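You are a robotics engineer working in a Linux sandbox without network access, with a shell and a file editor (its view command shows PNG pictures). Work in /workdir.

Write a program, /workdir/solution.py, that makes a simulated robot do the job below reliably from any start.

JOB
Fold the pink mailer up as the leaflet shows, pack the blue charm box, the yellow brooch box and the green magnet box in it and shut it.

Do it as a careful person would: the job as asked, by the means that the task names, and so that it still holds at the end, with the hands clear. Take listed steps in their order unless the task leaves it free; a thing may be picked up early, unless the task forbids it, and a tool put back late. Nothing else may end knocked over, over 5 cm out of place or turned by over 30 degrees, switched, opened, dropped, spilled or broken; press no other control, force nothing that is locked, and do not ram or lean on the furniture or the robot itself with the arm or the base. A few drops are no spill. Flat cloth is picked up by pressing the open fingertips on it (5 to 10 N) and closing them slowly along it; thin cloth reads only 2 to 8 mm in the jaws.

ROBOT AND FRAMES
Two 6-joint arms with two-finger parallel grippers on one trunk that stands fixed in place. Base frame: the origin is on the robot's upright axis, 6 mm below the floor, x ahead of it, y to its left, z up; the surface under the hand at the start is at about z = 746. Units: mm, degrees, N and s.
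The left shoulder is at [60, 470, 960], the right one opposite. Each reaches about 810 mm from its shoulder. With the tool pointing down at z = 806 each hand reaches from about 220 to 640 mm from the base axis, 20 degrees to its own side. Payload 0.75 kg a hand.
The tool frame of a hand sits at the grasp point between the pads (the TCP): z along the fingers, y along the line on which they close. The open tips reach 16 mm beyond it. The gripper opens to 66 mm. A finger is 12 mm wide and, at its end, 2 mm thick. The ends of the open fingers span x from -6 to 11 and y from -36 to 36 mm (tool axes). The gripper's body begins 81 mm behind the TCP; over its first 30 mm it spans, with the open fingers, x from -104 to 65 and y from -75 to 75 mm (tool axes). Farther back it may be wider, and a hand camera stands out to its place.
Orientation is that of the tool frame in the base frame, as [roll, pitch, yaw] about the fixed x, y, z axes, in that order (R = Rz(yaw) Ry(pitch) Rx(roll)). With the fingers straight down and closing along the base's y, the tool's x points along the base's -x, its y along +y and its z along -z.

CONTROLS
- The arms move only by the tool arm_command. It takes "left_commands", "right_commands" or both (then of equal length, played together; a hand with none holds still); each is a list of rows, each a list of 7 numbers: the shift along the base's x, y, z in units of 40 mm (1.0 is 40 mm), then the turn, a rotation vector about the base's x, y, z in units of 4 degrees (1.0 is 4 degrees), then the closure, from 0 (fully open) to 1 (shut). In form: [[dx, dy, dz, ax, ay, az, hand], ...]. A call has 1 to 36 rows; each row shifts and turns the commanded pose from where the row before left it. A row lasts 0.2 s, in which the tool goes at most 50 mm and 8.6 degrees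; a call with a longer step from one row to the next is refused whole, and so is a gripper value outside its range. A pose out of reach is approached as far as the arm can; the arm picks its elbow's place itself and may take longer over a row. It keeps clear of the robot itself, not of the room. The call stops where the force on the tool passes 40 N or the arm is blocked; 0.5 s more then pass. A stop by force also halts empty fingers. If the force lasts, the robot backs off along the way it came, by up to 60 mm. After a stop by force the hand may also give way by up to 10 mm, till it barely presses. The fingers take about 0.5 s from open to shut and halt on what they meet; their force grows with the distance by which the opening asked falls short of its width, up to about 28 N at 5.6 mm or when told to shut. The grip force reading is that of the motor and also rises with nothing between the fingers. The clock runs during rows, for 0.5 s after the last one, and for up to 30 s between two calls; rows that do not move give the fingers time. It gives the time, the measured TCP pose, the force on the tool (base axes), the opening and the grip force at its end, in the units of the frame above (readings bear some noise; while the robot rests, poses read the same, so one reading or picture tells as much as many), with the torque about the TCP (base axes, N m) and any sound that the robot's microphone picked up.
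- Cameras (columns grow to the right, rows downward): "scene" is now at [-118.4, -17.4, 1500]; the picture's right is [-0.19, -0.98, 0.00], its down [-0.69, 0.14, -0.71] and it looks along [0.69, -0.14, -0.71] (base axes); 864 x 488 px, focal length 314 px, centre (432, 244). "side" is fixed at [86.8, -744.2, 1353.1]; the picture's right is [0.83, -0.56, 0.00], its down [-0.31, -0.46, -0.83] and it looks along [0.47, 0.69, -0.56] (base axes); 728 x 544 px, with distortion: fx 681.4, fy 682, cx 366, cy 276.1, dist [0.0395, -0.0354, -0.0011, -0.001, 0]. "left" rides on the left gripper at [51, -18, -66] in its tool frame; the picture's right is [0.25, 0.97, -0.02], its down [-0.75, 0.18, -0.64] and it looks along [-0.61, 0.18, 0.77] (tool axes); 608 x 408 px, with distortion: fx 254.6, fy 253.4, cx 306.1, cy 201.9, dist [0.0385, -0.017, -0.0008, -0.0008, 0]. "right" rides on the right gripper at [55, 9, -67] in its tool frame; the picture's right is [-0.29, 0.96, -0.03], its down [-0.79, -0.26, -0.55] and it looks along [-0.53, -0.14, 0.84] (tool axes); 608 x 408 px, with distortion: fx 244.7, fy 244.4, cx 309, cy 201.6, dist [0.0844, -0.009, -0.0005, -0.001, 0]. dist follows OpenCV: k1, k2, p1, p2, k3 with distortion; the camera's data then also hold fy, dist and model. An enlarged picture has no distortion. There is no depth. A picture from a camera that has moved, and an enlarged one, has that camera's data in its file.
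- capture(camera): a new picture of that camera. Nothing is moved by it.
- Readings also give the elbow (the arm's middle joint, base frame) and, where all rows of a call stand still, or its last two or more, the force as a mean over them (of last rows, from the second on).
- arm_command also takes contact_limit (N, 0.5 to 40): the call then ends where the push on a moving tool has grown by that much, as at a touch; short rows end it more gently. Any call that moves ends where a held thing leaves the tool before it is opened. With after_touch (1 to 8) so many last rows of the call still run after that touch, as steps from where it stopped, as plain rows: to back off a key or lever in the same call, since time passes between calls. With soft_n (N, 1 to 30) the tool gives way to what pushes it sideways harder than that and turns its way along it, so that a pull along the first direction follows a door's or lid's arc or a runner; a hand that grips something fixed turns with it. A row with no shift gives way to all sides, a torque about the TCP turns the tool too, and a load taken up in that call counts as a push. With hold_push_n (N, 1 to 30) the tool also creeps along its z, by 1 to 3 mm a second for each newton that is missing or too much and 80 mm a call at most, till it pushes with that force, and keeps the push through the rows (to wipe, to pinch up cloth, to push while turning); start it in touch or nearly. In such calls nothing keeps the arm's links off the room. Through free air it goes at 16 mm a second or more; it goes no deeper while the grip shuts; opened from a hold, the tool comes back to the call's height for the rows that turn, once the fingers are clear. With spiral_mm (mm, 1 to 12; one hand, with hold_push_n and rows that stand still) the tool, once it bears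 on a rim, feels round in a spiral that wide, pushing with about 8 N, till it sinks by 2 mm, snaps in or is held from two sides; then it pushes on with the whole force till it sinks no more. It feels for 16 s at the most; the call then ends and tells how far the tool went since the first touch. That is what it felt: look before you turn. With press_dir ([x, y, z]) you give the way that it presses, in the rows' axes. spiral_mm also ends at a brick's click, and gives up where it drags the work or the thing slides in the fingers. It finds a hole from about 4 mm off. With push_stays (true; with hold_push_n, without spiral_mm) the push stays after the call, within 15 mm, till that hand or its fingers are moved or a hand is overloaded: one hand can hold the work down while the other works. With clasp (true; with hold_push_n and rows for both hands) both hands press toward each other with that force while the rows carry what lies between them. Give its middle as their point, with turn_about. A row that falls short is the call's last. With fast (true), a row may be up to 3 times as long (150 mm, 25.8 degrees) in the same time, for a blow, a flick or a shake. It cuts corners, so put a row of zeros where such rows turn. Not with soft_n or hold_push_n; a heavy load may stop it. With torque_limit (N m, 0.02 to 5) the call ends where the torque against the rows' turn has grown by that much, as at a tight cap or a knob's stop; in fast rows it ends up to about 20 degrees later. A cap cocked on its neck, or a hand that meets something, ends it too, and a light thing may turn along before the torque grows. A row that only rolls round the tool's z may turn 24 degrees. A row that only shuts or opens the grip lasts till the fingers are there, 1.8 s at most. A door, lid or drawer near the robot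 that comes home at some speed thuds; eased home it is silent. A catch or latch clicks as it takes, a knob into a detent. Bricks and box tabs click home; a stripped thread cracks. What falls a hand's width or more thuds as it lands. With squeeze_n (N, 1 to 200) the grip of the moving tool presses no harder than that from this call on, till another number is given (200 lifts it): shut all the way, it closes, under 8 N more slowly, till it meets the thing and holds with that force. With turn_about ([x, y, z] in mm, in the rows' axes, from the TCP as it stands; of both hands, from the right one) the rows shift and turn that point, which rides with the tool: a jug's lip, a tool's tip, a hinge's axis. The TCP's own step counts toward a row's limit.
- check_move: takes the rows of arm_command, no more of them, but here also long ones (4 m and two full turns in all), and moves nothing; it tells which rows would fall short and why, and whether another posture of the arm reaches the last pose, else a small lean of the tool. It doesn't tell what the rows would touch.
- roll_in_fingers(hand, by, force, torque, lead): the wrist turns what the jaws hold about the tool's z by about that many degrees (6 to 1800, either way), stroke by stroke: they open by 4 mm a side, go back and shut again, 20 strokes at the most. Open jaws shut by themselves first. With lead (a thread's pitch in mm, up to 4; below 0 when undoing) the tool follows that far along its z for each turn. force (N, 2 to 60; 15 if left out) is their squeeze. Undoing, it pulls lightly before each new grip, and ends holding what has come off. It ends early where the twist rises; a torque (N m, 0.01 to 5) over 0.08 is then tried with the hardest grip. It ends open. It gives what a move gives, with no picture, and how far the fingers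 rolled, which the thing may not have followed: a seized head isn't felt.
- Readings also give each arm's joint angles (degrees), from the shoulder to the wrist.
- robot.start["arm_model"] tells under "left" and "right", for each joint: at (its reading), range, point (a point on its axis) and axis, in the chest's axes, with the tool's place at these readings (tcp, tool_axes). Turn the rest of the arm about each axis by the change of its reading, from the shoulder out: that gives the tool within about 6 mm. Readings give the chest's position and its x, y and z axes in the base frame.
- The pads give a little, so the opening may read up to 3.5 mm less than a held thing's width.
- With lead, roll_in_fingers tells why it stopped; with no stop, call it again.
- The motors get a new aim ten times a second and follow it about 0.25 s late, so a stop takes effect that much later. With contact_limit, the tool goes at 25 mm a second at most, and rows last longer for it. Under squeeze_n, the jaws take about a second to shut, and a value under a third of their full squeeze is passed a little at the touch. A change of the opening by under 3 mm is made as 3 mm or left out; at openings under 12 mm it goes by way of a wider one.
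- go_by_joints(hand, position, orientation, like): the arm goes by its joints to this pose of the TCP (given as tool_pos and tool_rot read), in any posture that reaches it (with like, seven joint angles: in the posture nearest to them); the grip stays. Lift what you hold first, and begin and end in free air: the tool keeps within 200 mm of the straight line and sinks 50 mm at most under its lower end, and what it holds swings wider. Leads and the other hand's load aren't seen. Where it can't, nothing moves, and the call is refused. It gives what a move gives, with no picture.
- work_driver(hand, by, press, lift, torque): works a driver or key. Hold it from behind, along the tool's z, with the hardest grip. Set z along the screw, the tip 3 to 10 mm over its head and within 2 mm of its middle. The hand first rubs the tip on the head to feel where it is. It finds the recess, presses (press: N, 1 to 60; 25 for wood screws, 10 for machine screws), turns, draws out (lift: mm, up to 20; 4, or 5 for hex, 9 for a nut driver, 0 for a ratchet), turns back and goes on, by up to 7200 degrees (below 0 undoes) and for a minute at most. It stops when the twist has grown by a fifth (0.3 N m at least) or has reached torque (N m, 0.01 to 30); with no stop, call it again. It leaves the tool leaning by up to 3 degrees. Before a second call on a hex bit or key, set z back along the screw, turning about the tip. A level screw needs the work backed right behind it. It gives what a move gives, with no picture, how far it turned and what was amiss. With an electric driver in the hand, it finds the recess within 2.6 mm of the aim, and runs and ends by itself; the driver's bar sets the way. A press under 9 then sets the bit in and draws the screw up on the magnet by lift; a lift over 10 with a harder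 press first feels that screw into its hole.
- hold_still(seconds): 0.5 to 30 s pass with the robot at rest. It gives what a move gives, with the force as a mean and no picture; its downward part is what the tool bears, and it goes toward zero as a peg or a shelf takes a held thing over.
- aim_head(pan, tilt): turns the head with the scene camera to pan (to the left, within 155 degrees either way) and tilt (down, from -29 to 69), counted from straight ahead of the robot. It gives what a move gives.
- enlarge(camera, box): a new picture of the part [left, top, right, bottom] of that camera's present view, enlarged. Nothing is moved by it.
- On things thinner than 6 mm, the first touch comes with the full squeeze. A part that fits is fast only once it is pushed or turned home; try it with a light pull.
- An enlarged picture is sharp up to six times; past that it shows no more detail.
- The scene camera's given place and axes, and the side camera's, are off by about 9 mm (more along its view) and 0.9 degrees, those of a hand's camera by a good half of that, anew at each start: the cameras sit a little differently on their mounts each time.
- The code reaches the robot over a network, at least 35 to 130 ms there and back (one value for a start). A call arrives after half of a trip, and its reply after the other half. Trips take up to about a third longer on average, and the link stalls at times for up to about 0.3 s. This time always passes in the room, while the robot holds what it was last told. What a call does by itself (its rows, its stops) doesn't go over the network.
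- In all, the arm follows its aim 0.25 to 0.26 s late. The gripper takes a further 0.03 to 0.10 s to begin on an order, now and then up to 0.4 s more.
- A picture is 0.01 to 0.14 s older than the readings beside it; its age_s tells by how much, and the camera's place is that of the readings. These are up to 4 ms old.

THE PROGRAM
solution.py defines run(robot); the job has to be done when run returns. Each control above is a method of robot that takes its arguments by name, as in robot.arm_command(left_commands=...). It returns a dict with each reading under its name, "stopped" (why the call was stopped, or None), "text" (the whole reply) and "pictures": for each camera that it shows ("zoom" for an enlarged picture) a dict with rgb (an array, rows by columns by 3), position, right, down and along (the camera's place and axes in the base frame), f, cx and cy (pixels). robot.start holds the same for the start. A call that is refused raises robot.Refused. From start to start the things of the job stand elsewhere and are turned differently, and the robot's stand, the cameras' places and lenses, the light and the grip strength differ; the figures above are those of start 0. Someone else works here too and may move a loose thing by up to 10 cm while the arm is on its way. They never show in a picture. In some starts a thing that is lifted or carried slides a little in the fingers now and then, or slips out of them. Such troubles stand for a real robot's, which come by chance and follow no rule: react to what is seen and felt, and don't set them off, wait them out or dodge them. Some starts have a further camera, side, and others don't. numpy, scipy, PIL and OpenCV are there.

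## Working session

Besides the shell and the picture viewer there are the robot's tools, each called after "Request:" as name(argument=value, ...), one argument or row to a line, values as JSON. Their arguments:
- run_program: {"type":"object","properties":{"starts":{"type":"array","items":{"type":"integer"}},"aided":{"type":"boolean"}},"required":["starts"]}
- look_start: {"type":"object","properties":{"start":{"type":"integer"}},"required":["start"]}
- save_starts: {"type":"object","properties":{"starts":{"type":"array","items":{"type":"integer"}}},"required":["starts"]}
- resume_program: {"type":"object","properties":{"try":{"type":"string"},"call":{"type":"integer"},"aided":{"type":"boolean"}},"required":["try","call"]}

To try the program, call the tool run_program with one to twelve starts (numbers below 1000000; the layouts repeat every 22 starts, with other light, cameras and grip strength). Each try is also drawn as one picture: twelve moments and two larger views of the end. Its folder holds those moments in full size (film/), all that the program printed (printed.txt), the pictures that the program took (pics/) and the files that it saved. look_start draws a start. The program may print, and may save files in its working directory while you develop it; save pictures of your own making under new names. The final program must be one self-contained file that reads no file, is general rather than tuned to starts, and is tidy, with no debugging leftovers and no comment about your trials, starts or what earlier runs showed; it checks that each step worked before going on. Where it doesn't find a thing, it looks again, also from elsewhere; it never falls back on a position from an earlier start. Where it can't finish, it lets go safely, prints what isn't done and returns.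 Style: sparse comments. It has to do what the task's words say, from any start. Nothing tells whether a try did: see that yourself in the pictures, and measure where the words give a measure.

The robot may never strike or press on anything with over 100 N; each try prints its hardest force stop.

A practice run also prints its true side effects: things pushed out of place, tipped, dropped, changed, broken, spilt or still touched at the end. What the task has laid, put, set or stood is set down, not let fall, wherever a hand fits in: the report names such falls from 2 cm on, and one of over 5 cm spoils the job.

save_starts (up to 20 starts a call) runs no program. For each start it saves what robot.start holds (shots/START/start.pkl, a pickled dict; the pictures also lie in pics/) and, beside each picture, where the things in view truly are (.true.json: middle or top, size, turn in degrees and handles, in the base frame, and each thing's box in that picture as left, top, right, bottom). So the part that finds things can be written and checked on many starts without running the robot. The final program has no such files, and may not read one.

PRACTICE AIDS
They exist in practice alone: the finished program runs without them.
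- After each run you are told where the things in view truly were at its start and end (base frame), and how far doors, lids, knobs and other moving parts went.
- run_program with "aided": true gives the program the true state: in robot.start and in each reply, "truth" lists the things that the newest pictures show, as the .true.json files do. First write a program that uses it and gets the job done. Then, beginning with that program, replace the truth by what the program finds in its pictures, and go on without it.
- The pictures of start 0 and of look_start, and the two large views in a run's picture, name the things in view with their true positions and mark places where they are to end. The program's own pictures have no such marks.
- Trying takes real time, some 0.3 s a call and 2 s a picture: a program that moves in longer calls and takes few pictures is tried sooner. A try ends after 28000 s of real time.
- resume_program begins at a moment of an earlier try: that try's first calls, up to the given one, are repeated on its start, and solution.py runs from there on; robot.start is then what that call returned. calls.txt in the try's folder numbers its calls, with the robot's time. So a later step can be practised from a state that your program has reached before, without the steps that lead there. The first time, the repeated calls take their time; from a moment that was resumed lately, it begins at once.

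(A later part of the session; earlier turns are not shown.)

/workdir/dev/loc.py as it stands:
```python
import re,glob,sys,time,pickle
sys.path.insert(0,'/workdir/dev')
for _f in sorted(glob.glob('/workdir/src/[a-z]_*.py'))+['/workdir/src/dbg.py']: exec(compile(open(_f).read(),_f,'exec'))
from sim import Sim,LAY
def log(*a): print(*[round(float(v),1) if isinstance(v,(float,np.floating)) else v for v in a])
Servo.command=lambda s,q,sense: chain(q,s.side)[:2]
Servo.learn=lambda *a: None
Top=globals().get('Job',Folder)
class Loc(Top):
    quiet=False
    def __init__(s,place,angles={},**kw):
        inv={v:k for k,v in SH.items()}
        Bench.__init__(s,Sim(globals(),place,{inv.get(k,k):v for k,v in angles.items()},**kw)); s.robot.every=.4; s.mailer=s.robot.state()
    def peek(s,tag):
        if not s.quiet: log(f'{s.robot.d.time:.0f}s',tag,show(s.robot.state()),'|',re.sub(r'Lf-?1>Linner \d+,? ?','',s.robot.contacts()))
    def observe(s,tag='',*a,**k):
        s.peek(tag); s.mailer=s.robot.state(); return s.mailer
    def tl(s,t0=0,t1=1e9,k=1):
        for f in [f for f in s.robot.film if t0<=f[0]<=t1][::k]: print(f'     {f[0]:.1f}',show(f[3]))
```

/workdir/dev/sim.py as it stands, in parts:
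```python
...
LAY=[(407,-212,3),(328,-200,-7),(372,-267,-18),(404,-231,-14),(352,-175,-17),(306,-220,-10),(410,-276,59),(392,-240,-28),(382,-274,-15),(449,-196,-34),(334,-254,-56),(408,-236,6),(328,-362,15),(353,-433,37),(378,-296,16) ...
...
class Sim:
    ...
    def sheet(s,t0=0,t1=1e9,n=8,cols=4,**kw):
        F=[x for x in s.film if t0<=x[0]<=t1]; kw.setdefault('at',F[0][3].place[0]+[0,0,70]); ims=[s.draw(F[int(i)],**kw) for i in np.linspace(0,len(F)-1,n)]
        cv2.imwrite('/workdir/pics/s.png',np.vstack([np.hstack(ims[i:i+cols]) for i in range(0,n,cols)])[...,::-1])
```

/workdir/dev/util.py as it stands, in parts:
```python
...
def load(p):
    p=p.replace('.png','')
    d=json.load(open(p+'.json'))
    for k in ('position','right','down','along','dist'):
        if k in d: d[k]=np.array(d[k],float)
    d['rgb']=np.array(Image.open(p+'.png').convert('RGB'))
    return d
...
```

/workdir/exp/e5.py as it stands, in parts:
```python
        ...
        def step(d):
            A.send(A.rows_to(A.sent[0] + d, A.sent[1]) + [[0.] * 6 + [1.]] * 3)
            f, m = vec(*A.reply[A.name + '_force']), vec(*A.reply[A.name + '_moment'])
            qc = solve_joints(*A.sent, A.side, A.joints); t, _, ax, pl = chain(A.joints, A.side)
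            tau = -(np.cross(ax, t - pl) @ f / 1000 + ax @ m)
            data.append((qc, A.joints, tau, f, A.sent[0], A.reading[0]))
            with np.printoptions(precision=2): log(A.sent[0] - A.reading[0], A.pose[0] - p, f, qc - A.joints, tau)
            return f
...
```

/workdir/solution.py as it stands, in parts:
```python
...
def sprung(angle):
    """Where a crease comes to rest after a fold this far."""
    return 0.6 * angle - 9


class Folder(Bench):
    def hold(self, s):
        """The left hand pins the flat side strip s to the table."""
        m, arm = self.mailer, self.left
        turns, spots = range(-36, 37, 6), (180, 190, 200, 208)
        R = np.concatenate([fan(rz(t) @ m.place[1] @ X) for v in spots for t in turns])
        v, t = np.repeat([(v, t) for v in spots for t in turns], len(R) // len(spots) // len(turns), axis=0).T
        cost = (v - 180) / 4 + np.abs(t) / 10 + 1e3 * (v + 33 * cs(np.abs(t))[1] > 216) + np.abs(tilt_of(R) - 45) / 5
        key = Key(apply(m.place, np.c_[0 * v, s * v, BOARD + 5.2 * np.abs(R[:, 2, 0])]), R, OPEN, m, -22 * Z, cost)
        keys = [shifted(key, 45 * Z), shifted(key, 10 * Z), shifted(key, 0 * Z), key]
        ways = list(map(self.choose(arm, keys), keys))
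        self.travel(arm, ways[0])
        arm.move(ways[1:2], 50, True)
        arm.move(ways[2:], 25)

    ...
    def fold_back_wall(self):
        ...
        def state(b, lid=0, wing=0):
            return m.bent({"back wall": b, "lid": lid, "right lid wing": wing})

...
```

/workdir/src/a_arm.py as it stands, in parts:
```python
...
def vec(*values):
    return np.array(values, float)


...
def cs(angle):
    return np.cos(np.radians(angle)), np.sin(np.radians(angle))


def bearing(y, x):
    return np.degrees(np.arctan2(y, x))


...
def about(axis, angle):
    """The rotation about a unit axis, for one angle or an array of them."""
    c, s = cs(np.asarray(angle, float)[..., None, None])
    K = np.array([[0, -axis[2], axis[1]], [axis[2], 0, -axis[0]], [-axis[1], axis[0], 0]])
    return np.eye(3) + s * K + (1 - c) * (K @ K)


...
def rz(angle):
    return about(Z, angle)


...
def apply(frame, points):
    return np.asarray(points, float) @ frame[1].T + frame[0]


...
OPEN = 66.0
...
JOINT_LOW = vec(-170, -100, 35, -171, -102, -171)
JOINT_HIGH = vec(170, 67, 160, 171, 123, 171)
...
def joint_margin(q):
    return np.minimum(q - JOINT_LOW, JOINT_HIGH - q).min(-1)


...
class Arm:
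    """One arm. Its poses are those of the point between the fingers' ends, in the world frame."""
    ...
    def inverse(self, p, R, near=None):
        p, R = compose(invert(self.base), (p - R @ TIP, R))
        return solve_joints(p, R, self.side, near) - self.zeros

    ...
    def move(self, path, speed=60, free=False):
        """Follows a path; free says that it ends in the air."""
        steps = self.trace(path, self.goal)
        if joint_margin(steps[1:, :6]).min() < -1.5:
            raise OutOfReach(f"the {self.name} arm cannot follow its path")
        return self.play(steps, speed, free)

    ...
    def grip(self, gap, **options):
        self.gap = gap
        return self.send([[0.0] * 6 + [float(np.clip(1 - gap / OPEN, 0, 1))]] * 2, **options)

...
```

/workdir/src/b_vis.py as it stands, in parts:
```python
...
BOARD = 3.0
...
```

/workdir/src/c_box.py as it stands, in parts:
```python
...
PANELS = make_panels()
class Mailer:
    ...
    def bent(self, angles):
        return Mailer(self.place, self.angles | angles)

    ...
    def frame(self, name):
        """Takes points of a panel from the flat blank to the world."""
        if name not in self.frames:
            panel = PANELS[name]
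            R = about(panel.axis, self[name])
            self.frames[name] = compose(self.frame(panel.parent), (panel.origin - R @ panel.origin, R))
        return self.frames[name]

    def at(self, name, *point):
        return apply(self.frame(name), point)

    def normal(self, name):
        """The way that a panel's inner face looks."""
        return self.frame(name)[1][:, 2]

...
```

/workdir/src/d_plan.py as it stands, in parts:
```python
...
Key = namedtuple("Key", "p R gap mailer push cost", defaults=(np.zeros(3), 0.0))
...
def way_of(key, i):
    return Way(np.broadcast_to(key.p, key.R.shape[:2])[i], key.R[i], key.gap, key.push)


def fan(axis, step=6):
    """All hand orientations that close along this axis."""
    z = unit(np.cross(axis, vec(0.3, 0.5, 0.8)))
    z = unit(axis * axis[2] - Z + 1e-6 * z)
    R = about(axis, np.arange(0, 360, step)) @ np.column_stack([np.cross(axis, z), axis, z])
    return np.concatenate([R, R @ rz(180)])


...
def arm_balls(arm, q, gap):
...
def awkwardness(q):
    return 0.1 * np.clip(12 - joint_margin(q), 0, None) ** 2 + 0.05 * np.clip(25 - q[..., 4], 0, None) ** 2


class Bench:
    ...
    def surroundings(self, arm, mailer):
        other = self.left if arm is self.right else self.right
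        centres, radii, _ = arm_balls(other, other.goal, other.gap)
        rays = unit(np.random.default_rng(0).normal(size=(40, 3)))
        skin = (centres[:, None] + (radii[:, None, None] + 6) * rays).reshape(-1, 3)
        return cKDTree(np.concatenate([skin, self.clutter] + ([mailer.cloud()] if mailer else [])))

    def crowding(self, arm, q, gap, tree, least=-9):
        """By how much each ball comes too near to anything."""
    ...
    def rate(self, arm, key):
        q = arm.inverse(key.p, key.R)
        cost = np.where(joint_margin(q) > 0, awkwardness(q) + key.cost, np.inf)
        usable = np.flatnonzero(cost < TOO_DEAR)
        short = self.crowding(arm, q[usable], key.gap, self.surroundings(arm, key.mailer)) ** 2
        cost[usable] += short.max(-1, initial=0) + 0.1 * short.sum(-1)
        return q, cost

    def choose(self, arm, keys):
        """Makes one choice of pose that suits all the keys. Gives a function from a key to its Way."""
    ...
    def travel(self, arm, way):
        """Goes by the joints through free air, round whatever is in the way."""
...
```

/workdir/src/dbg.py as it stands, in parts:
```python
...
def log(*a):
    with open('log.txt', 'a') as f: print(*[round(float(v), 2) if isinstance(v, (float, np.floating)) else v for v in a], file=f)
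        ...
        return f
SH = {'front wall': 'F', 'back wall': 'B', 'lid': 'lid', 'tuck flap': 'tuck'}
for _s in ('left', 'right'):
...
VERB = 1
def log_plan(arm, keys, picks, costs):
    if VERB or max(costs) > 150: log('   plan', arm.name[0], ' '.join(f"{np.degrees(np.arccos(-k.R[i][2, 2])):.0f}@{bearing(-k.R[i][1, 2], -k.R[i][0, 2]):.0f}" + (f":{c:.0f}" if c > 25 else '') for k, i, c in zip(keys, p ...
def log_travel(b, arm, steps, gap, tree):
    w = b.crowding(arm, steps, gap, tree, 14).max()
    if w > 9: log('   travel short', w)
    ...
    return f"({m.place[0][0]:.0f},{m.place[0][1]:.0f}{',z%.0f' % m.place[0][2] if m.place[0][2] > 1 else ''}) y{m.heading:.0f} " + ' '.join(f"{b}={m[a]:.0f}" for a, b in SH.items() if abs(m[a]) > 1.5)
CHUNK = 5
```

```bash
cd /workdir; cp src/f_fold.py dev/f_fold_old.py; cat > src/f_fold.py <<'EOF'
# ---------------------------------------------------------------- handling card

def tilt_of(R):
    return np.degrees(np.arccos(np.clip(-R[..., 2, 2], -1, 1)))


def shifted(key, by, **changes):
    return key._replace(p=key.p + by, push=np.zeros(3), **changes)


def backed(key, distance, **changes):
    return shifted(key, -distance * key.R[..., 2], **changes)


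def sprung(angle):
    """Where a crease comes to rest after a fold this far."""
    return 0.6 * angle - 9


def leaning(closing, pointing, leans):
    """Hand orientations that close along one axis, each both ways round, and what their lean costs."""
    R = about(closing, leans) @ np.column_stack([np.cross(closing, pointing), closing, pointing])
    return np.concatenate([R, R @ rz(180)]), np.tile(leans, 2) ** 2 / 300


def between(rows, step=12):
    """Fills in rows of numbers so that none changes by more than a step."""
    rows = np.array(rows, float).reshape(len(rows), -1)
    parts = [np.linspace(a, b, int(np.abs(b - a).max() / step) + 2)[1:] for a, b in zip(rows, rows[1:])]
    return np.concatenate([rows[:1]] + parts)


class Folder(Bench):
    def shapes(self, names, rows):
        return [self.mailer.bent(dict(zip(names, row))) for row in between(rows)]

    def hold(self, s):
        """The left hand pins the flat side strip s to the table."""
        m, arm = self.mailer, self.left
        turns, spots = range(-36, 37, 6), (180, 190, 200, 208)
        R = np.concatenate([fan(rz(t) @ m.place[1] @ X) for v in spots for t in turns])
        v, t = np.repeat([(v, t) for v in spots for t in turns], len(R) // len(spots) // len(turns), axis=0).T
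        cost = (v - 180) / 4 + np.abs(t) / 10 + 1e3 * (v + 33 * cs(np.abs(t))[1] > 216) + np.abs(tilt_of(R) - 45) / 5
        key = Key(apply(m.place, np.c_[0 * v, s * v, BOARD + 5.2 * np.abs(R[:, 2, 0])]), R, OPEN, m, -22 * Z, cost)
        keys = [shifted(key, 45 * Z), shifted(key, 10 * Z), shifted(key, 0 * Z), key]
        ways = list(map(self.choose(arm, keys), keys))
        self.travel(arm, ways[0])
        arm.move(ways[1:2], 50, True)
        arm.move(ways[2:], 25)

    def prise(self, name, edge, angle):
        """Pinches a flat panel between its edge and a fingertip beyond its crease, and rocks it up."""
        m, arm, panel = self.mailer, self.right, PANELS[name]
        out, axis = m.place[1] @ panel.out, m.place[1] @ panel.axis
        R, cost = leaning(out, -Z, np.arange(-30, 31, 3))
        edge = m.at(name, *edge, -BOARD / 2) * [1, 1, 0] + 5.2 * np.abs(R[:, 2, :1]) * Z

        def beside(distance, height, tilt=-7, force=0):
            T = about(axis, tilt)
            return Key(edge + out * distance + height * Z - T @ out * 33.5, T @ R, OPEN, m, -force * Z, 20 * cost)

        def rocked(tilt, force=17, gap=50):
            T = about(axis, tilt)
            return Key(edge - out * 67 + BOARD * Z + T @ out * 32, T @ R, gap, m.bent({name: tilt}), -force * Z)

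        rocking = [rocked(tilt) for tilt in np.linspace(0, angle, 6)]
        pick = self.choose(arm, [beside(7, 45), beside(7, 0)] + rocking + [backed(rocking[-1], 25)])
        self.travel(arm, pick(beside(7, 45)))
        arm.move([pick(beside(7, 22))], 50, True)
        arm.move([pick(beside(7, 13))], 25, True)
        arm.move(map(pick, [beside(7, -0.5, force=1), beside(-2, -0.5, force=1),
                            beside(-1, -0.5, -2.5, 1), beside(-0.5, -0.5, -2.5, 17)]), 14)
        arm.grip(50, squeeze_n=10)
        arm.move(map(pick, rocking), 60)
        self.peek("prised")
        gap = min(OPEN, arm.width + 5)
        arm.grip(gap, squeeze_n=200)
        arm.move([pick(rocked(angle, 0, gap)), pick(backed(rocked(angle, 0, gap), 25))], 40)

    def follow(self, ways, speed, tag):
        heard = ""
        for i in range(0, len(ways), CHUNK):
            heard += self.right.move(ways[i:i + CHUNK], speed)
            self.peek(tag)
        return heard

    def bend(self, name, spot, pointing, leans, shapes, gap=40):
        """Takes a panel by its faces and leads it through these shapes of the mailer."""
        m, arm, panel = self.mailer, self.right, PANELS[name]
        R, cost = leaning(Z, pointing, leans)

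        def held(shape):
            return Key(shape.at(name, *spot, 0), shape.frame(name)[1] @ R, BOARD, shape, cost=cost)

        first = held(shapes[0])
        if shapes[0][name] > m[name] + 1:
            out = m.place[1] @ panel.out
            depth = panel.length - (vec(*spot, 0) - panel.origin) @ panel.out
            edge = vec(*spot, 0) + depth * panel.out
            raised = shifted(first, shapes[0].normal(name) * (gap - BOARD) / 2, gap=gap)
            outside = (m.at(name, *edge) + 9 * out) * [1, 1, 0] + (2.5 + 5.2 * np.abs(first.R[:, 2, :1])) * Z
            low = shifted(raised, outside - first.p, mailer=m)
            coming = [shifted(low, 35 * Z), shifted(low, 10 * Z), low,
                      shifted(low, -(9 + m.at(name, *edge)[2]) * out), raised, first]
        else:
            coming = [backed(first, distance, gap=gap) for distance in (60, 40, 0)]
        leading = [held(shape) for shape in shapes]
        leaving = [backed(leading[-1], distance, gap=26) for distance in (0, 45)]
        pick = self.choose(arm, coming + leading + leaving)
        self.travel(arm, pick(coming[0]))
        arm.move([pick(coming[1])], 50, True)
        arm.move(map(pick, coming[2:]), 35)
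        arm.grip(0)
        self.peek("gripped")
        self.follow(list(map(pick, leading)), 70, "bend")
        arm.grip(26)
        arm.move(map(pick, leaving), 60)

    def fold_front_wall(self, most=150):
        self.bend("front wall", (-97, 0), X, np.arange(-40, 41, 5), self.shapes(["front wall"], [50, most, sprung(most)]))

    def fold_back_wall(self, most=152):
        rows = [(0, 0, 45), (10, 14, 45), (30, 22, 45), (60, 28, 35), (90, 25, 20), (115, 5, 10), (135, -30, 0),
                (most, 95 - most, 0), (120, -65, 0), (100, -75, 10), (sprung(most), -36, 5)]
        self.bend("right lid wing", (182, -110), Y, np.arange(-40, 41, 5),
                  self.shapes(["back wall", "lid", "right lid wing"], rows))


EOF
cat > dev/t.py <<'EOF'
exec(open('/workdir/dev/loc.py').read())
j=Loc(LAY[0]); j.hold(1); j.observe('held')
j.prise('front wall',(-119.5,0),40); j.observe('f')
j.fold_front_wall(); j.observe('F')
j.prise('right lid wing',(182,-136.2),36); j.observe('w')
t=j.robot.d.time
j.fold_back_wall(); j.observe('B')
j.robot.sheet(t+4,n=12,az=215,span=520)
EOF
time python3 dev/t.py
```

```text
   plan l 42@93 42@93 42@93 42@93
10s held (407,-212) y3 Lt=-2 | 
   plan r 7@-177 7@-177 0@-180 8@3 16@3 24@3 32@3 40@3 40@3
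24s prised (408,-212) y3 F=43 | Rf1>table 11, Rf-1>bottom 23, Rf-1>front 15, Rf1>front 17
28s f (409,-211) y3 F=17 | Rf1>front 33, Rf-1>front 23, Rf-1>bottom 18
   plan r 42@-154:252 42@-154:260 42@-154:297 42@-154 42@-154 42@-154 42@-154 32@-148 23@-136 16@-110 16@-71 21@-42 30@-28 40@-20 51@-16 61@-14:158 50@-16 40@-21 29@-29 20@-45 15@-78 17@-117 17@-117 17@-117
   travel short 19.1
40s gripped (407,-211,z3) y3 F=46 Lo=-4 Li=2 | Rf1>table 50, Rf1>front 34, Rf-1>front 32
47s bend (409,-211,z1) y3 F=90 | Rf1>front 36, Rf-1>front 34, 
50s bend (414,-211) y4 F=143 Lfe=-33 Lt=-2 Li=2 Rfe=-33 | Rf1>front 36, Rf-1>front 30, Rrail>back 6
54s bend (410,-211,z2) y3 F=90 Lfe=-14 Lo=-2 Li=2 Rfe=-14 | Rf1>front 34, Rf-1>front 34, Rrail>back 4, 
55s bend (409,-211,z2) y3 F=80 Lfe=-14 Lo=-2 Li=2 Rfe=-14 | Rf1>front 35, Rf-1>front 34, 
58s F (409,-211) y3 F=79 Lfe=-14 Lt=-2 Rfe=-14 | Rf1>front 19, Rf-1>front 19, 
   plan r 14@-147 14@-147 12@-177 14@152 19@134 25@123 31@117 38@113 38@113
72s prised (408,-211) y3 F=79 Lfe=-14 Li=2 Rfe=-14 Rw=38 | Rf-1>table 17, Rf1>lid 18, Rf-1>Rlid wing 15, Rf1>Rlid wing 11
75s w (408,-210) y3 F=79 Lfe=-14 Lt=-2 Rfe=-14 Rw=14 | Rf1>lid 16, Rf1>Rlid wing 7, 
   plan r 45@-80 45@-80 45@-80 45@-80 45@-80 45@-80 45@-80 45@-92 47@-103 52@-115 60@-123 68@-124 76@-124 84@-122 89@-117:176 92@-113:292 94@-107:297 93@-104:220 92@-101:174 91@-98:151 88@-95:103 86@-92:103 85@-88:152 85@-88:305 85@-88:527 85@-88:825 85@-86:335 85@-85:66 86@-84 83@-86 79@-87 80@-87 81@-87 82@-87 83@-87 83@-87 83@-87Traceback (most recent call last):
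  File "/workdir/dev/t.py", line 7, in <module>
    j.fold_back_wall(); j.observe('B')
    ~~~~~~~~~~~~~~~~^^
  File "/workdir/src/f_fold.py", line 125, in fold_back_wall
    self.bend("right lid wing", (182, -110), Y, np.arange(-40, 41, 5),
    ~~~~~~~~~^^^^^^^^^^^^^^^^^^^^^^^^^^^^^^^^^^^^^^^^^^^^^^^^^^^^^^^^^
              self.shapes(["back wall", "lid", "right lid wing"], rows))
              ^^^^^^^^^^^^^^^^^^^^^^^^^^^^^^^^^^^^^^^^^^^^^^^^^^^^^^^^^^
  File "/workdir/src/f_fold.py", line 109, in bend
    pick = self.choose(arm, coming + leading + leaving)
  File "/workdir/src/d_plan.py", line 91, in choose
    raise OutOfReach(f"the {arm.name} hand has no clear way")
OutOfReach: the right hand has no clear way

real	0m17.192s
user	0m17.142s
sys	0m0.107s
```

```bash
cd /workdir; python3 - <<'EOF'
s=open('src/dbg.py').read()
a=s.index("def log_plan"); b=s.index("def log_travel")
s=s[:a]+'''def log_plan(b, arm, keys, picks, costs):
    def why(k, i):
        w = way_of(k, i); q = arm.inverse(w.p, w.R); sh = b.crowding(arm, q, k.gap, b.surroundings(arm, k.mailer)); n = sh.argmax()
        j = np.minimum(q - JOINT_LOW, JOINT_HIGH - q).argmin()
        if joint_margin(q) <= 0 or awkwardness(q) > sh.max() ** 2: return f"q{j + 1}={q[j]:.0f}"
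        c = arm_balls(arm, q, k.gap)[0][n]
        return (['fing'] * 48 + ['rail'] * 7 + ['motor', 'mount', 'mount', 'cam', 'wrist', 'wrist'] + ['fore'] * 3)[n] + '(%.0f,%.0f,%.0f)' % tuple(c)
    worst = int(np.argmax(costs)); n = len(keys); sel = sorted(set(np.linspace(0, n - 1, min(n, 7)).astype(int)) | {worst})
    if VERB or max(costs) > 150: log('   plan', arm.name[0], ' '.join(f"{np.degrees(np.arccos(-keys[t].R[picks[t]][2, 2])):.0f}@{bearing(-keys[t].R[picks[t]][1, 2], -keys[t].R[picks[t]][0, 2]):.0f}" + (f":{costs[t]:.0f}" if costs[t] > 25 else '') + (f"[{t}/{n} {why(keys[t], picks[t])}]" if t == worst and costs[t] > 40 else '') for t in sel))
'''+s[b:]
s=s.replace("CHUNK = 5","CHUNK = 8")
open('src/dbg.py','w').write(s)
s=open('src/d_plan.py').read().replace("log_plan(arm","log_plan(self, arm"); open('src/d_plan.py','w').write(s)
EOF
cat > dev/t.py <<'EOF'
exec(open('/workdir/dev/loc.py').read())
j=Loc(LAY[0],dict(F=17,Rw=15)); j.hold(1); j.observe('held')
mv=Arm.move
def move(s,*a,**k):
    j.peek('pre'); return mv(s,*a,**k)
Arm.move=move
j.fold_front_wall(); j.observe('F')
Arm.move=mv
t=j.robot.d.time
j.fold_back_wall(); j.observe('B')
j.robot.sheet(t+4,n=12,az=215,span=520)
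EOF
time python3 dev/t.py 2>&1 | grep -v '^  [F ] *[~a-z"i]*le \|~~'
```

```text
   plan l 42@93 42@93 42@93 42@93
10s held (407,-212) y3 F=16 Rw=15 | 
   plan r 54@-125:34 54@-125 48@-117 42@-69 67@-41:603[15/24 rail(485,-277,8)] 42@-71 41@-98
Traceback (most recent call last):
OutOfReach: the right hand has no clear way
real	0m1.812s
user	0m1.922s
sys	0m0.068s
```

```bash
cd /workdir; sed -i 's/def fold_front_wall(self, most=150)/def fold_front_wall(self, most=148)/; s/(-97, 0), X, np.arange(-40, 41, 5), self.shapes(\["front wall"\], \[50,/(-101, 0), X, np.arange(-40, 41, 5), self.shapes(["front wall"], [70,/' src/f_fold.py
cat > r.sh <<'EOF'
#!/bin/bash
cd /workdir; python3 ${1:-dev/t.py} "${@:2}" 2>&1 | grep -v '^  File\|~~\|\^^'
EOF
chmod +x r.sh; ./r.sh
```

```text
   plan l 42@93 42@93 42@93 42@93
10s held (407,-212) y3 F=16 Rw=15 | 
   plan r 22@-150 22@-150:31 13@-128 26@-20 47@-11 16@-36 14@-132
13s pre (407,-212) y3 F=16 Rw=15 | 
15s pre (406,-212) y3 F=16 Lt=-2 Rw=15 | 
21s gripped (409,-212,z2) y3 F=65 Lo=-5 Li=2 Rw=15 | Rf1>front 35, Rf1>table 18, Rf-1>front 34
21s pre (409,-212,z2) y3 F=65 Lo=-5 Li=2 Rw=15 | 
26s bend (411,-212) y4 F=141 Lfe=-10 Lt=-2 Rfe=-10 Rw=15 | Rf1>front 39, Rf-1>front 35, 
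26s pre (411,-212) y4 F=141 Lfe=-10 Lt=-2 Rfe=-10 Rw=15 | 
29s bend (408,-212,z1) y3 F=78 Lo=-3 Li=2 Rw=15 | Rf1>front 35, Rf-1>front 34, 
30s pre (408,-212) y3 F=77 Lt=-2 Rw=15 | Rf1>front 21, Rf-1>front 21, 
32s F (408,-212) y3 F=77 Rw=15 | 
   plan r 45@-80 45@-80 76@-124 92@-101:175 85@-88:527 85@-88:825[25/37 mount(423,-463,10)] 79@-87 83@-87
Traceback (most recent call last):
OutOfReach: the right hand has no clear way
```

```bash
cd /workdir; cat > dev/t2.py <<'EOF'
exec(open('/workdir/dev/loc.py').read())
j=Loc(LAY[0],dict(F=78,Rw=15))
def ch(arm,keys):
    for i in (8,10,25,27):
        log_plan(j,arm,keys,[i]*len(keys),np.array([j.rate(arm,k)[1][i] for k in keys]))
        for k in keys[::6]: w=way_of(k,i); print(arm.inverse(w.p,w.R))
    sys.exit()
j.choose=ch
j.fold_back_wall()
EOF
./r.sh dev/t2.py
```

```text
   plan r 45@-87 45@-87 81@-124 93@-117:inf[14/37 q6=-173] 96@-99 90@-87 81@-91 87@-91
[ -1.5  55.   62.4  47.2  74.  -22.9]
[  1.4  58.1  62.3  48.8  70.  -23.5]
[  -2.9   34.8  124.2  117.1   71.  -150.2]
[-11.1  45.8 120.5  89.3  96.6 166.1]
[ -10.7   46.4  112.9   77.2   94.8 -168.1]
[ -7.5  50.   91.7  79.5  86.7 -77.2]
[-13.1  52.1  86.9  78.3  95.5 -96.2]
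   plan r 46@-73 46@-73:inf[1/37 q2=68] 46@-73:inf 72@-122 87@-103 80@-88 77@-82 79@-84
[ -1.   65.   42.3  43.   90.3 -14.9]
[  1.8  68.1  42.   43.9  86.4 -14.9]
[  -2.2   29.2  123.   108.6   59.8 -140.6]
[-11.2  38.4 126.7  91.5  86.9 167.4]
[ -10.3   39.3  116.6   75.2   85.7 -164.9]
[ -6.3  52.1  82.4  70.6  90.7 -69.8]
[-11.6  51.7  79.1  70.1  96.2 -89. ]
   plan r 45@-87 45@-87 81@-124 96@-99:545 90@-87:1251 90@-87:1699[25/37 mount(424,-454,-2)] 81@-91 87@-91
[ -1.6  53.8  64.8  47.4  73.2 156.1]
[  1.4  56.9  64.8  49.1  69.2 155.5]
[ -2.9  35.8 124.2 117.3  71.5  28.9]
[-10.9  46.9 119.5  89.4  96.6 -14. ]
[-10.6  47.4 112.2  77.2  94.7  11.5]
[ -7.6  49.8  93.   79.5  86.6 101.7]
[-13.2  52.2  87.8  78.1  95.4  82.7]
   plan r 46@-73 46@-73:inf[2/37 q2=67] 46@-73 72@-122 87@-103 80@-88:98 77@-82 79@-84
[ -1.1  63.1  46.   43.   89.  163.8]
[  1.7  66.2  45.8  44.   85.1 163.7]
[ -2.4  30.  123.3 109.   60.2  38.2]
[-11.2  39.5 125.8  91.5  86.9 -12.9]
[-10.4  40.4 116.1  75.2  85.6  14.6]
[ -6.5  51.7  83.9  70.5  90.4 109.1]
[-11.8  51.7  80.1  69.9  96.1  90. ]
```

```bash
cd /workdir; ls shots/0 shots/0/pics; cat dev/util.py; cat dev/a9.py; python3 - <<'EOF'
import json,glob
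for s in range(22):
    T={}
    for f in glob.glob(f'/workdir/shots/{s}/pics/*.true.json'):
        d=json.load(open(f))
        for t in (d if isinstance(d,list) else d.get('things',[])): T[t['name']]=t
    if s==0: print(T['white order tray'], list(T))
    g=lambda n:(T[n]['centre'][:2],T[n].get('yaw')) if n in T else None
    print(s,g('pink mailer'),g('white order tray'))
EOF
```

```text
shots/0:
pics
start.pkl

shots/0/pics:
000_left.json
000_left.png
000_left.true.json
000_right.json
000_right.png
000_right.true.json
000_scene.json
000_scene.png
000_scene.true.json
000_side.json
000_side.png
000_side.true.json
import json,glob,numpy as np,cv2,pickle,os
from PIL import Image
from scipy.spatial.transform import Rotation as Rot
np.set_printoptions(precision=2,suppress=True,linewidth=170)
def load(p):
    p=p.replace('.png','')
    d=json.load(open(p+'.json'))
    for k in ('position','right','down','along','dist'):
        if k in d: d[k]=np.array(d[k],float)
    d['rgb']=np.array(Image.open(p+'.png').convert('RGB'))
    return d
def last(k=1):
    return sorted(glob.glob('/workdir/runs/*'),key=lambda p:int(os.path.basename(p).split('_')[0]))[-k]
def sheet(ims,out,cols=4,w=480,labels=None):
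    ims=[np.array(Image.open(i).convert('RGB')) if isinstance(i,str) else i for i in ims]
    h=max(int(i.shape[0]*w/i.shape[1]) for i in ims)
    rows=(len(ims)+cols-1)//cols
    W=np.zeros((rows*h,cols*w,3),np.uint8)
    for k,i in enumerate(ims):
        j=cv2.resize(i,(w,int(i.shape[0]*w/i.shape[1])),interpolation=cv2.INTER_AREA)
        if labels: cv2.putText(j,str(labels[k]),(4,16),0,0.5,(255,255,0),1,cv2.LINE_AA)
        W[(k//cols)*h:(k//cols)*h+j.shape[0],(k%cols)*w:(k%cols+1)*w]=j
    Image.fromarray(W).save(out)
from util import *
exec(open('../solution.py').read())
np.set_printoptions(precision=2)
D=pickle.load(open('../runs/008_start0/D.pkl','rb'))
def grav(q,s):
    p,R,ax,pt=chain(q,s); t=np.zeros(6)
    for m,c,k in [(0.8,pt[1]*.35+pt[2]*.65,2),(0.7,(pt[2]+pt[3])/2,3),(0.75,pt[3]+R[:,2]*100-R[:,0]*20,6)]: t[:k]+=(np.cross(ax,(c-pt)/1000)@[0,0,-9.81*m])[:k]
    return t
for name,s,sel in (('right',1,slice(0,99)),('left',-1,slice(0,24)),('left',-1,slice(30,99))):
    A=[];b=[]
    for d in [d for d in D if d[0]==name][sel][::2]:
        q=d[3]; p,R,ax,pt=chain(q,s); J=np.r_[np.radians(np.cross(ax,p-pt)).T,ax.T*5]; pc,Rc=chain(d[2],s)[:2]; g=grav(q,s)
        A.append(np.c_[np.block([[np.eye(3),np.zeros((3,3))],[np.zeros((3,3)),5*R]]),J*d[6],(J*g)[:,1:],(J*d[6]*abs(g))[:,1:3]]); b.append(np.r_[pc-p,5*rotvec(Rc@R.T)])
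    A=np.array(A);b=np.array(b); x=least_squares(lambda x:np.r_[(A@x-b).ravel(),x*.1],np.zeros(19),loss='soft_l1').x; e=b-A@x
    print(name,x,'\n',np.sqrt((e**2).mean(0)),np.sqrt((e[::3]**2).mean(0)))
print([(d[1],(chain(d[3],-1)[0]-chain(d[2],-1)[0]).astype(int).tolist()) for d in D[12:32:2]], chain(D[24][2],-1)[0], grav(D[24][2],-1),grav(D[0][2],-1))
{'name': 'white order tray', 'centre': [423.0, 79.0, 752.0], 'size': [116.0, 266.0, 13.0], 'yaw': -85.0, 'tilt': 0, 'foot_top_z': [746.0, 759.0], 'box': [196, -11, 331, 198]} ['pink mailer', 'blue charm box', 'pink mailer inside', 'yellow brooch box', 'green magnet box', 'white order tray', 'pink mailer left inner wall', 'pink mailer left wall top', 'pink mailer left outer wall', 'pink mailer left front ear', 'pink mailer front wall', 'pink mailer left back ear', 'apple doll arm', 'pink mailer right front ear', 'pink mailer right outer wall', 'pink mailer back wall']
0 ([407.0, -212.0], -87.0) ([423.0, 79.0], -85.0)
1 ([328.0, -200.0], -97.0) ([328.0, 162.0], 147.0)
2 ([372.0, -267.0], -108.0) ([299.0, 47.0], -89.0)
3 ([404.0, -231.0], -104.0) ([440.0, 59.0], 79.0)
4 ([352.0, -175.0], -107.0) ([344.0, 126.0], -96.0)
5 ([306.0, -220.0], -100.0) ([330.0, 182.0], -23.0)
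6 ([410.0, -276.0], -31.0) ([426.0, 68.0], -76.0)
7 ([392.0, -240.0], -118.0) ([400.0, 159.0], -178.0)
8 ([382.0, -274.0], -105.0) ([371.0, 116.0], 175.0)
9 ([449.0, -196.0], -124.0) ([409.0, 194.0], -154.0)
10 ([334.0, -254.0], -146.0) ([438.0, 14.0], -98.0)
11 ([408.0, -236.0], -84.0) ([373.0, 149.0], 176.0)
12 ([328.0, -362.0], -75.0) ([405.0, -45.0], -102.0)
13 ([353.0, -433.0], -53.0) ([360.0, 26.0], -29.0)
14 ([378.0, -296.0], -74.0) ([390.0, 4.0], -107.0)
15 ([469.0, -234.0], -113.0) None
16 ([368.0, -335.0], -84.0) ([437.0, -4.0], -113.0)
17 ([333.0, -138.0], -79.0) ([324.0, 245.0], -172.0)
18 ([384.0, -319.0], -117.0) ([409.0, 61.0], -96.0)
19 ([397.0, -326.0], -72.0) ([367.0, -21.0], -77.0)
20 ([378.0, -159.0], -94.0) ([340.0, 142.0], -80.0)
21 ([430.0, -229.0], -94.0) ([377.0, 139.0], -164.0)
```

```bash
cd /workdir; cat src/b_vis.py; cat exp/cal.py
```

```text
# ---------------------------------------------------------------- cameras

BOARD = 3.0
HALF_OUTLINE = [
    [(-119.5, 12), (-119.5, 90.5)], [(-117.4, 92), (-115.5, 118), (-101.6, 142.6), (-64, 142.6)],
    [(-58, 144), (-58, 157.8)], [(-53.9, 163), (-50.9, 224.3), (-41, 224.3)], [(-18, 224.3), (18, 224.3)],
    [(41, 224.3), (50.9, 224.3), (53.9, 163)], [(58, 157.8), (58, 144)],
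    [(64, 142.6), (101.6, 142.6), (115.5, 118), (117.2, 95)],
    [(128, 101.8), (140.6, 116.4), (155.2, 127.8), (168.8, 136.2), (203.8, 136.2), (222.2, 84)],
    [(232, 77.5), (268, 77.5)], [(286, 60), (286, 0)]]
HALF_SLOTS = [[(41, 89.1), (18, 89.1)], [(18, 84.7), (41, 84.7)],
              [(-18, 89.1), (-41, 89.1)], [(-41, 84.7), (-18, 84.7)]]


class View:
    """A picture with its camera's pose (frame) and lens."""

    def __init__(self, picture):
        self.rgb = np.asarray(picture["rgb"]).astype(np.float32)
        axes = np.column_stack([picture["right"], picture["down"], picture["along"]])
        self.told = (vec(*picture["position"]), Rotation.from_matrix(axes).as_matrix())
        self.frame = (self.told[0] - TABLE, self.told[1])
        self.focal = vec(picture["f"], picture.get("fy", picture["f"]))
        self.centre = vec(picture["cx"], picture["cy"]) - 0.5
        self.dist = vec(*picture.get("dist", np.zeros(5)))
        self.size = vec(*self.rgb.shape[1::-1])

    def project(self, points, frame=None):
        p, R = frame or self.frame
        local = (points - p) @ R
        xy = local[..., :2] / np.maximum(local[..., 2:], 1.0)
        if self.dist.any():
            k1, k2, p1, p2, _ = self.dist
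            r2 = np.minimum((xy * xy).sum(-1, keepdims=True), 3)
            xy = xy * (1 + k1 * r2 + k2 * r2 * r2 + 2 * np.clip(xy @ [p2, p1], -0.1, 0.1)[..., None]) + r2 * [p2, p1]
        return xy * self.focal + self.centre

    def inside(self, pixels, border=4):
        return ((pixels > border) & (pixels < self.size - 1 - border)).all(-1)

    def plan(self, corner, shape, step, height):
        """The picture laid onto a level plane: rows run along x and columns along y."""
        i, j = np.indices(shape)
        pixels = self.project(np.dstack([corner[0] + i * step, corner[1] + j * step, 0 * i + height]))
        return sample(self.rgb, pixels) * self.inside(pixels, 0)[..., None]


def sample(image, pixels):
    pixels = np.clip(pixels, -1e4, 1e4).astype(np.float32)
    return cv2.remap(image, pixels[..., 0], pixels[..., 1], cv2.INTER_LINEAR, borderMode=cv2.BORDER_REPLICATE)


def blur(image, sigma):
    return cv2.GaussianBlur(image, (0, 0), sigma)


def pinkness(rgb):
    return np.log(rgb + 12) @ np.float32([1, -2, 1])


def robot_mask(rgb, size, grow):
    """Where the black robot shows."""
    level = blur(rgb, 1).max(axis=2)
    dark = np.uint8(level < 0.42 * np.percentile(level, 75))
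    dark = cv2.morphologyEx(dark, cv2.MORPH_OPEN, np.ones((size, size)))
    return cv2.dilate(dark, np.ones((grow, grow)))


def nudged(frame, x):
    return frame[0] + x[:3], turn(x[3:6]) @ frame[1]


def find_steps(image, pixels, normals, span, dark_bias=False):
    """The strongest fall of the image along each normal: its place and its size."""
    s = np.arange(-span, span + 0.1, 0.5)
    profile = sample(image, pixels[:, None] + normals[:, None] * s[:, None])
    fall = np.zeros_like(profile)
    fall[:, 2:-2] = profile[:, :-4] - profile[:, 4:]
    merit = fall * (1 - 0.4 * np.abs(s) / span)
    if dark_bias:
        merit /= (np.roll(profile, -4, axis=1) + 10) ** 1.5
    best = merit.argmax(axis=1)
    size = fall[np.arange(len(best)), best]
    weight = np.clip(fall - 0.4 * size[:, None], 0, None) * (np.abs(s - s[best, None]) < 2.6)
    return pixels + normals * (weight @ s / (weight.sum(axis=1) + 1e-9))[:, None], size


def edge_samples(lines):
    points, normals = [], []
    for line in lines:
        for a, b in zip(np.array(line), np.array(line[1:])):
            d, length = unit(b - a), np.linalg.norm(b - a)
            for t in np.linspace(2.5, length - 2.5, int(length / 3.5)):
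                for s in (1, -1):
                    points.append([*(a + d * t) * [1, s], BOARD])
                    normals.append([-d[1], d[0] * s, 0])
    return np.array(points), np.array(normals)


def match_outline(view, frame, spans):
    """Refines the camera's pose in the frame of the flat blank. Also gives that pose's weight matrix."""
    chroma = blur(view.rgb, 0.5) @ np.float32([1, -2, 1])
    hidden = robot_mask(view.rgb, 9, 11)
    for span in spans:
        points, outward = edge_samples(HALF_OUTLINE + (HALF_SLOTS if span < 6 else []))
        pixels = view.project(points, frame)
        along = unit(view.project(points + np.cross(outward, Z), frame) - pixels)
        normals = along[:, ::-1] * [-1, 1]
        normals *= np.sign(((view.project(points + outward, frame) - pixels) * normals).sum(1))[:, None]
        found, size = find_steps(chroma, pixels, normals, span)
        use = view.inside(pixels) & (size > 7) & (sample(hidden, found[None])[0] == 0)
        if use.sum() < 60:
            raise Trouble("too little of the blank is in view")

        def misses(x):
            off = view.project(points[use], nudged(frame, x)) - found[use]
            return np.r_[(off * normals[use]).sum(1), x[:3] * (0.3 if span > 8 else 0.01)]

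        fit = least_squares(misses, np.zeros(6), loss="cauchy", f_scale=max(0.5, span / 8), max_nfev=25)
        frame = nudged(frame, fit.x)
    if np.mean(np.abs(fit.fun) < 0.7) < 0.75:
        raise Trouble("the blank's outline does not match")
    return frame, np.linalg.cholesky(fit.jac.T @ fit.jac + 1e-6 * np.eye(6)).T


def spot_blank(view):
    """Rough frame of the flat blank, by matching its shape to the pink on the table."""
    step, corner, reach = 6, vec(-200, -1000), 54
    rgb = view.plan(corner, (220, 300), step, BOARD)
    known = 1 - robot_mask(rgb + 1, 3, 3).astype(np.float32)
    known *= rgb.max(axis=2) > 0
    pink = pinkness(rgb) * known
    half = np.concatenate(HALF_OUTLINE)
    outline = np.r_[half, half[::-1] * [1, -1]]
    best = (-1, None, None)
    for yaw in range(-180, 180, 4):
        body = np.zeros((2 * reach + 1,) * 2, np.float32)
        cv2.fillPoly(body, [np.int32(np.round(outline @ rz(yaw)[:2, :2].T / step + reach))[:, ::-1].copy()], 1)
        inner, outer = body - cv2.erode(body, np.ones((9, 9))), cv2.dilate(body, np.ones((9, 9))) - body
        seen = [cv2.filter2D(known, -1, k, borderType=cv2.BORDER_CONSTANT) for k in (inner, outer)]
        means = [cv2.filter2D(pink, -1, k, borderType=cv2.BORDER_CONSTANT) / (n + 1) for k, n in zip((inner, outer), seen)]
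        score = (means[0] - means[1]) * seen[0] / inner.sum()
        if score.max() > best[0]:
            best = (score.max(), np.unravel_index(score.argmax(), score.shape), yaw)
    if best[0] < 0.06:
        raise Trouble("the flat mailer is not in view")
    return vec(*corner + step * np.array(best[1]), 0), rz(best[2])


def finger_corners(gap, side, length=42):
    """Corners of the end of one finger, from the point between the fingers' ends."""
    return np.array([[x, side * (gap / 2 + y), -back] for back in (0, length) for x, y in (
        (-5.2 - 0.367 * back, 0.5 + 0.103 * back), (5.2 + 0.2 * back, 0.5 + 0.103 * back),
        (5.2 + 0.2 * back, 2 + 0.438 * back), (-5.2 - 0.367 * back, 2 + 0.438 * back))])


def match_fingers(view, grey, told, gap):
    """The hand camera's pose on the gripper, from the outline of the open fingers."""
    x = np.zeros(6)
    for span in (36, 24, 12, 6, 4, 3):
        points, found, normals = [], [], []
        for side in (1, -1):
            corners = finger_corners(gap, side)
            pixels = view.project(corners, nudged(told, x))
            hull = cv2.convexHull(np.float32(pixels), returnPoints=False)[:, 0]
            for a, b in zip(hull, np.roll(hull, 1)):
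                length = np.linalg.norm(pixels[a] - pixels[b])
                if min(a, b) > 3 or length < 6:
                    continue
                t = np.linspace(2.5 / length, 1 - 2.5 / length, max(8, int(length / 5)))[:, None]
                edge = corners[a] + (corners[b] - corners[a]) * t
                normal = unit(pixels[b] - pixels[a])[::-1] * [1, -1]
                normal = np.tile(normal * np.sign(normal @ (pixels.mean(0) - pixels[a])), (len(t), 1))
                at, size = find_steps(grey, view.project(edge, nudged(told, x)), normal, span, True)
                for store, values in ((points, edge), (found, at), (normals, normal)):
                    store.extend(values[size > 8])

        def misses(x):
            off = view.project(np.array(points), nudged(told, x)) - found
            return np.r_[(off * normals).sum(1), x * vec(1, 1, 1, 12, 12, 12) * span / 24]

        fit = least_squares(misses, x, loss="soft_l1", f_scale=span / 6)
        x = fit.x
    if np.median(np.abs(fit.fun)) > 0.6:
        raise Trouble("the fingers are not where the hand camera should see them")
    return nudged(told, x)


class Head:
    """The scene camera, with its mounting error taken out."""

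    def __init__(self, robot):
        self.robot = robot
        self.error = (np.zeros(3), np.eye(3))
        self.wide = View(robot.start["pictures"]["scene"])

    def corrected(self, picture):
        view = View(picture)
        view.frame = compose(view.frame, self.error)
        return view

    def face(self, point):
        d = point - self.wide.frame[0]
        self.robot.aim_head(pan=float(bearing(d[1], d[0])), tilt=float(min(68, bearing(-d[2], np.hypot(*d[:2])))))
        return self.look()

    def look(self):
        self.wide = self.corrected(self.robot.capture(camera="scene")["pictures"]["scene"])
        return self.wide

    def zoom(self, points):
        """An enlarged view that holds these points."""
        pixels = self.wide.project(np.asarray(points))
        size = self.wide.size * np.clip((np.ptp(pixels, axis=0) / self.wide.size).max(), 1 / 6, 1)
        corner = np.clip((pixels.min(0) + pixels.max(0) - size) / 2, 0, self.wide.size - size)
        box = [float(v) for v in (*corner, *corner + size)]
        return self.corrected(self.robot.enlarge(camera="scene", box=box)["pictures"]["zoom"])

    def find_blank(self, calibrate=False):
        """The frame of the flat blank: x towards its lid, y to its left."""
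        blank = spot_blank(self.look())
        view = self.zoom(apply(blank, [(-150, 160, 0), (-150, -160, 0), (320, 100, 0), (320, -100, 0),
                                       (-80, 255, 0), (80, 255, 0), (-80, -255, 0), (80, -255, 0)]))
        camera, _ = match_outline(view, compose(invert(blank), view.frame), (30, 20, 12, 8, 5, 4))
        p, R = compose(view.frame, invert(camera))
        blank = (p * [1, 1, 0], rz(bearing(R[1, 0], R[0, 0])))
        if calibrate:
            change = compose(invert(view.frame), compose(blank, camera))
            self.error = compose(self.error, change)
            self.wide.frame = compose(self.wide.frame, change)
        return blank


def survey_poses(arm, blank):
    """Poses in reach, in varied postures, from which the hand camera sees the blank."""
    rng = np.random.default_rng(0)
    options = []
    for _ in range(4000):
        R = turn(vec(*rng.uniform(-45, 45, 2), 0)) @ rz(rng.uniform(-180, 180)) @ DOWN
        sight = R @ unit(vec(-0.25, 0, 1))
        distance = rng.uniform(130, 380)
        p = apply(blank, vec(30, -20 * arm.side, 0)) - sight * distance
        q = arm.inverse(p, R)
        if (sight[2] < -0.5 and R[2, 2] < -0.6 and p[2] > 110 and 270 < p[0] < 520 and joint_margin(q) > 6
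                and q[4] > 25 and abs(q[5]) < 130):
            options.append((distance, q))
    options = [q for _, q in sorted(options, key=lambda o: o[0])[:max(40, len(options) // 3)]]
    chosen = options[:1]
    while 0 < len(chosen) < 9:
        chosen.append(max(options, key=lambda q: np.linalg.norm((q - chosen) * [1, 1, 1, 1, 1, 0.4], axis=1).min()))
    route = [arm.goal]
    while chosen:
        route.append(chosen.pop(int(np.abs(chosen - route[-1]).max(axis=1).argmin())))
    return route[1:]


def survey(arm, blank):
    shots = []
    for q in survey_poses(arm, blank):
        arm.swing(*arm.forward(q), OPEN, q)
        view = View(arm.robot.capture(camera=arm.name)["pictures"][arm.name])
        shots.append((view, arm.joints, compose(invert(compose(arm.reading, (TIP, np.eye(3)))), view.told)))
    return shots


def calibrate_arm(arm, blank, shots):
    """Finds the joints' zero errors and the arm's place from hand-camera views of the blank."""
    if len(shots) < 5:
        raise Trouble(f"the {arm.name} hand cannot look at the blank")
    told = (np.mean([s[2][0] for s in shots], axis=0),
            Rotation.from_matrix([s[2][1] for s in shots]).mean().as_matrix())
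    grey = blur(np.mean([s[0].rgb.mean(axis=2) for s in shots], axis=0), 0.5)
    arm.mount = mount = match_fingers(shots[0][0], grey, told, arm.width)
    spread = vec(20, 20, 20, 1, 1, 3, 2, 2, 2, 8, 5, 5, 0.15, 0.15, 0.15, 0.3, 0.3, 0.3)

    def camera(q):
        return compose(invert(blank), compose(arm.forward(q), arm.mount))

    def misses(x):
        arm.base, arm.zeros = (x[:3] - turn(x[3:6]) @ TABLE, turn(x[3:6])), x[6:12]
        arm.mount = compose((x[12:15], turn(x[15:])), mount)
        out = [x / spread * 0.5]
        for q, (p, R), weight in seen:
            at = camera(q)
            out.append(weight @ np.r_[at[0] - p, rotvec(at[1] @ R.T)])
        return np.concatenate(out)

    x, matched = np.zeros(18), {}
    for _ in range(3):
        for i, (view, q, _) in enumerate(shots):
            try:
                if i not in matched:
                    frame, weight = match_outline(view, camera(q), (45, 30, 18, 10, 5, 4))
                    cov = np.linalg.inv(weight.T @ weight) / 4 + np.diag([0.3] * 3 + [0.01] * 3)
                    matched[i] = (q, frame, np.linalg.cholesky(np.linalg.inv(cov)).T)
            except Trouble:
                continue
        seen = list(matched.values())
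        x = least_squares(misses, x, loss="soft_l1").x
        errors = np.linalg.norm(misses(x)[18:].reshape(-1, 6), axis=1)
        matched = {i: matched[i] for i, error in zip(matched, errors) if error < 4}
        if len(matched) == len(shots):
            break
    log("cal", arm.name, len(matched), errors, x)
    if len(matched) < 5:
        raise Trouble(f"the {arm.name} hand's views of the blank do not agree")


def run(robot):
    T={t['name']:t for t in robot.start['truth']}
    m=np.array(T['pink mailer']['centre']); yaw=T['pink mailer']['yaw']+90
    S={'left':-1,'right':1}; cmd={n:pose(robot.start,n) for n in S}; log=[]
    def go(n,p,R,g=0):
        q0=ik(*cmd[n],S[n],None); q1=ik(p,R,S[n],None); k=int(max(np.abs(q1-q0).sum()/7,np.linalg.norm(p-cmd[n][0])/30,4))+1
        rows=[]; p0=cmd[n][0]
        for i in range(1,k+1):
            a,B=fk(q0+(q1-q0)*i/k,S[n]); a=p0+(p-p0)*i/k
            rows.append([*((a-cmd[n][0])/40),*(rv(B@cmd[n][1].T)/4),g]); cmd[n]=(a,B)
        rows+=[[0]*6+[g]]*3
        for i in range(0,len(rows),36): r=robot.arm_command(**{n+'_commands':rows[i:i+36]})
        if r['stopped'] or 'short' in r['text']: print(r['text'])
        r.pop('truth',None); log.append(dict(n=n,cmd=cmd[n],r=r)); return r
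    D=ry(180)
    go('left',np.array([330,300,1050.]),D); go('right',np.array([250,-720,1050.]),D)
    r=robot.aim_head(pan=-18,tilt=52); print(r['text'][-200:])
    c=robot.capture(camera='scene')['pictures']['scene']; print({k:v for k,v in c.items() if k!='rgb'})
    def zoom(p,w):
        q=p-c['position']; u=c['cx']+c['f']*(q@c['right'])/(q@c['along']); v=c['cy']+c['f']*(q@c['down'])/(q@c['along'])
        return robot.enlarge(camera='scene',box=[u-w,v-w*.56,u+w,v+w*.56])['pictures']['zoom']
    Z=[zoom(m+rz(yaw)@[60,0,0],130)]+[zoom(m+rz(yaw)@o,72) for o in ([0,110,0],[0,-110,0],[180,0,0])]
    rng=np.random.default_rng(1)
    n='right'; k=0
    while k<45:
        R=rot(np.r_[rng.uniform(-1,1,2),0],35)@rz(rng.uniform(-180,180))@D
        look=R@[-.53,-.14,.84]; look=R@[-.3,0,.95]
        if look[2]>-.6: continue
        p=m+rz(yaw)@[rng.uniform(-30,150),rng.uniform(-100,100),0]-look*rng.uniform(100,230)
        q=ik(p,R,1,None)
        if np.linalg.norm(fk(q,1)[0]-p)>.1 or q[1]>60 or abs(q[5])>160 or not 25<q[4]<115 or p[2]<m[2]+85 or (p[0]<330 and p[2]<900) or p[0]>560 or q[2]>145: continue
        go(n,p,R); log[-1]['pic']=robot.capture(camera=n)['pictures'][n]
        if k%3==0: log[-1]['zoom']=zoom(p,72)
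        k+=1
    pickle.dump(dict(log=log,Z=Z,T=T,start=robot.start),open('log.pkl','wb'))
```

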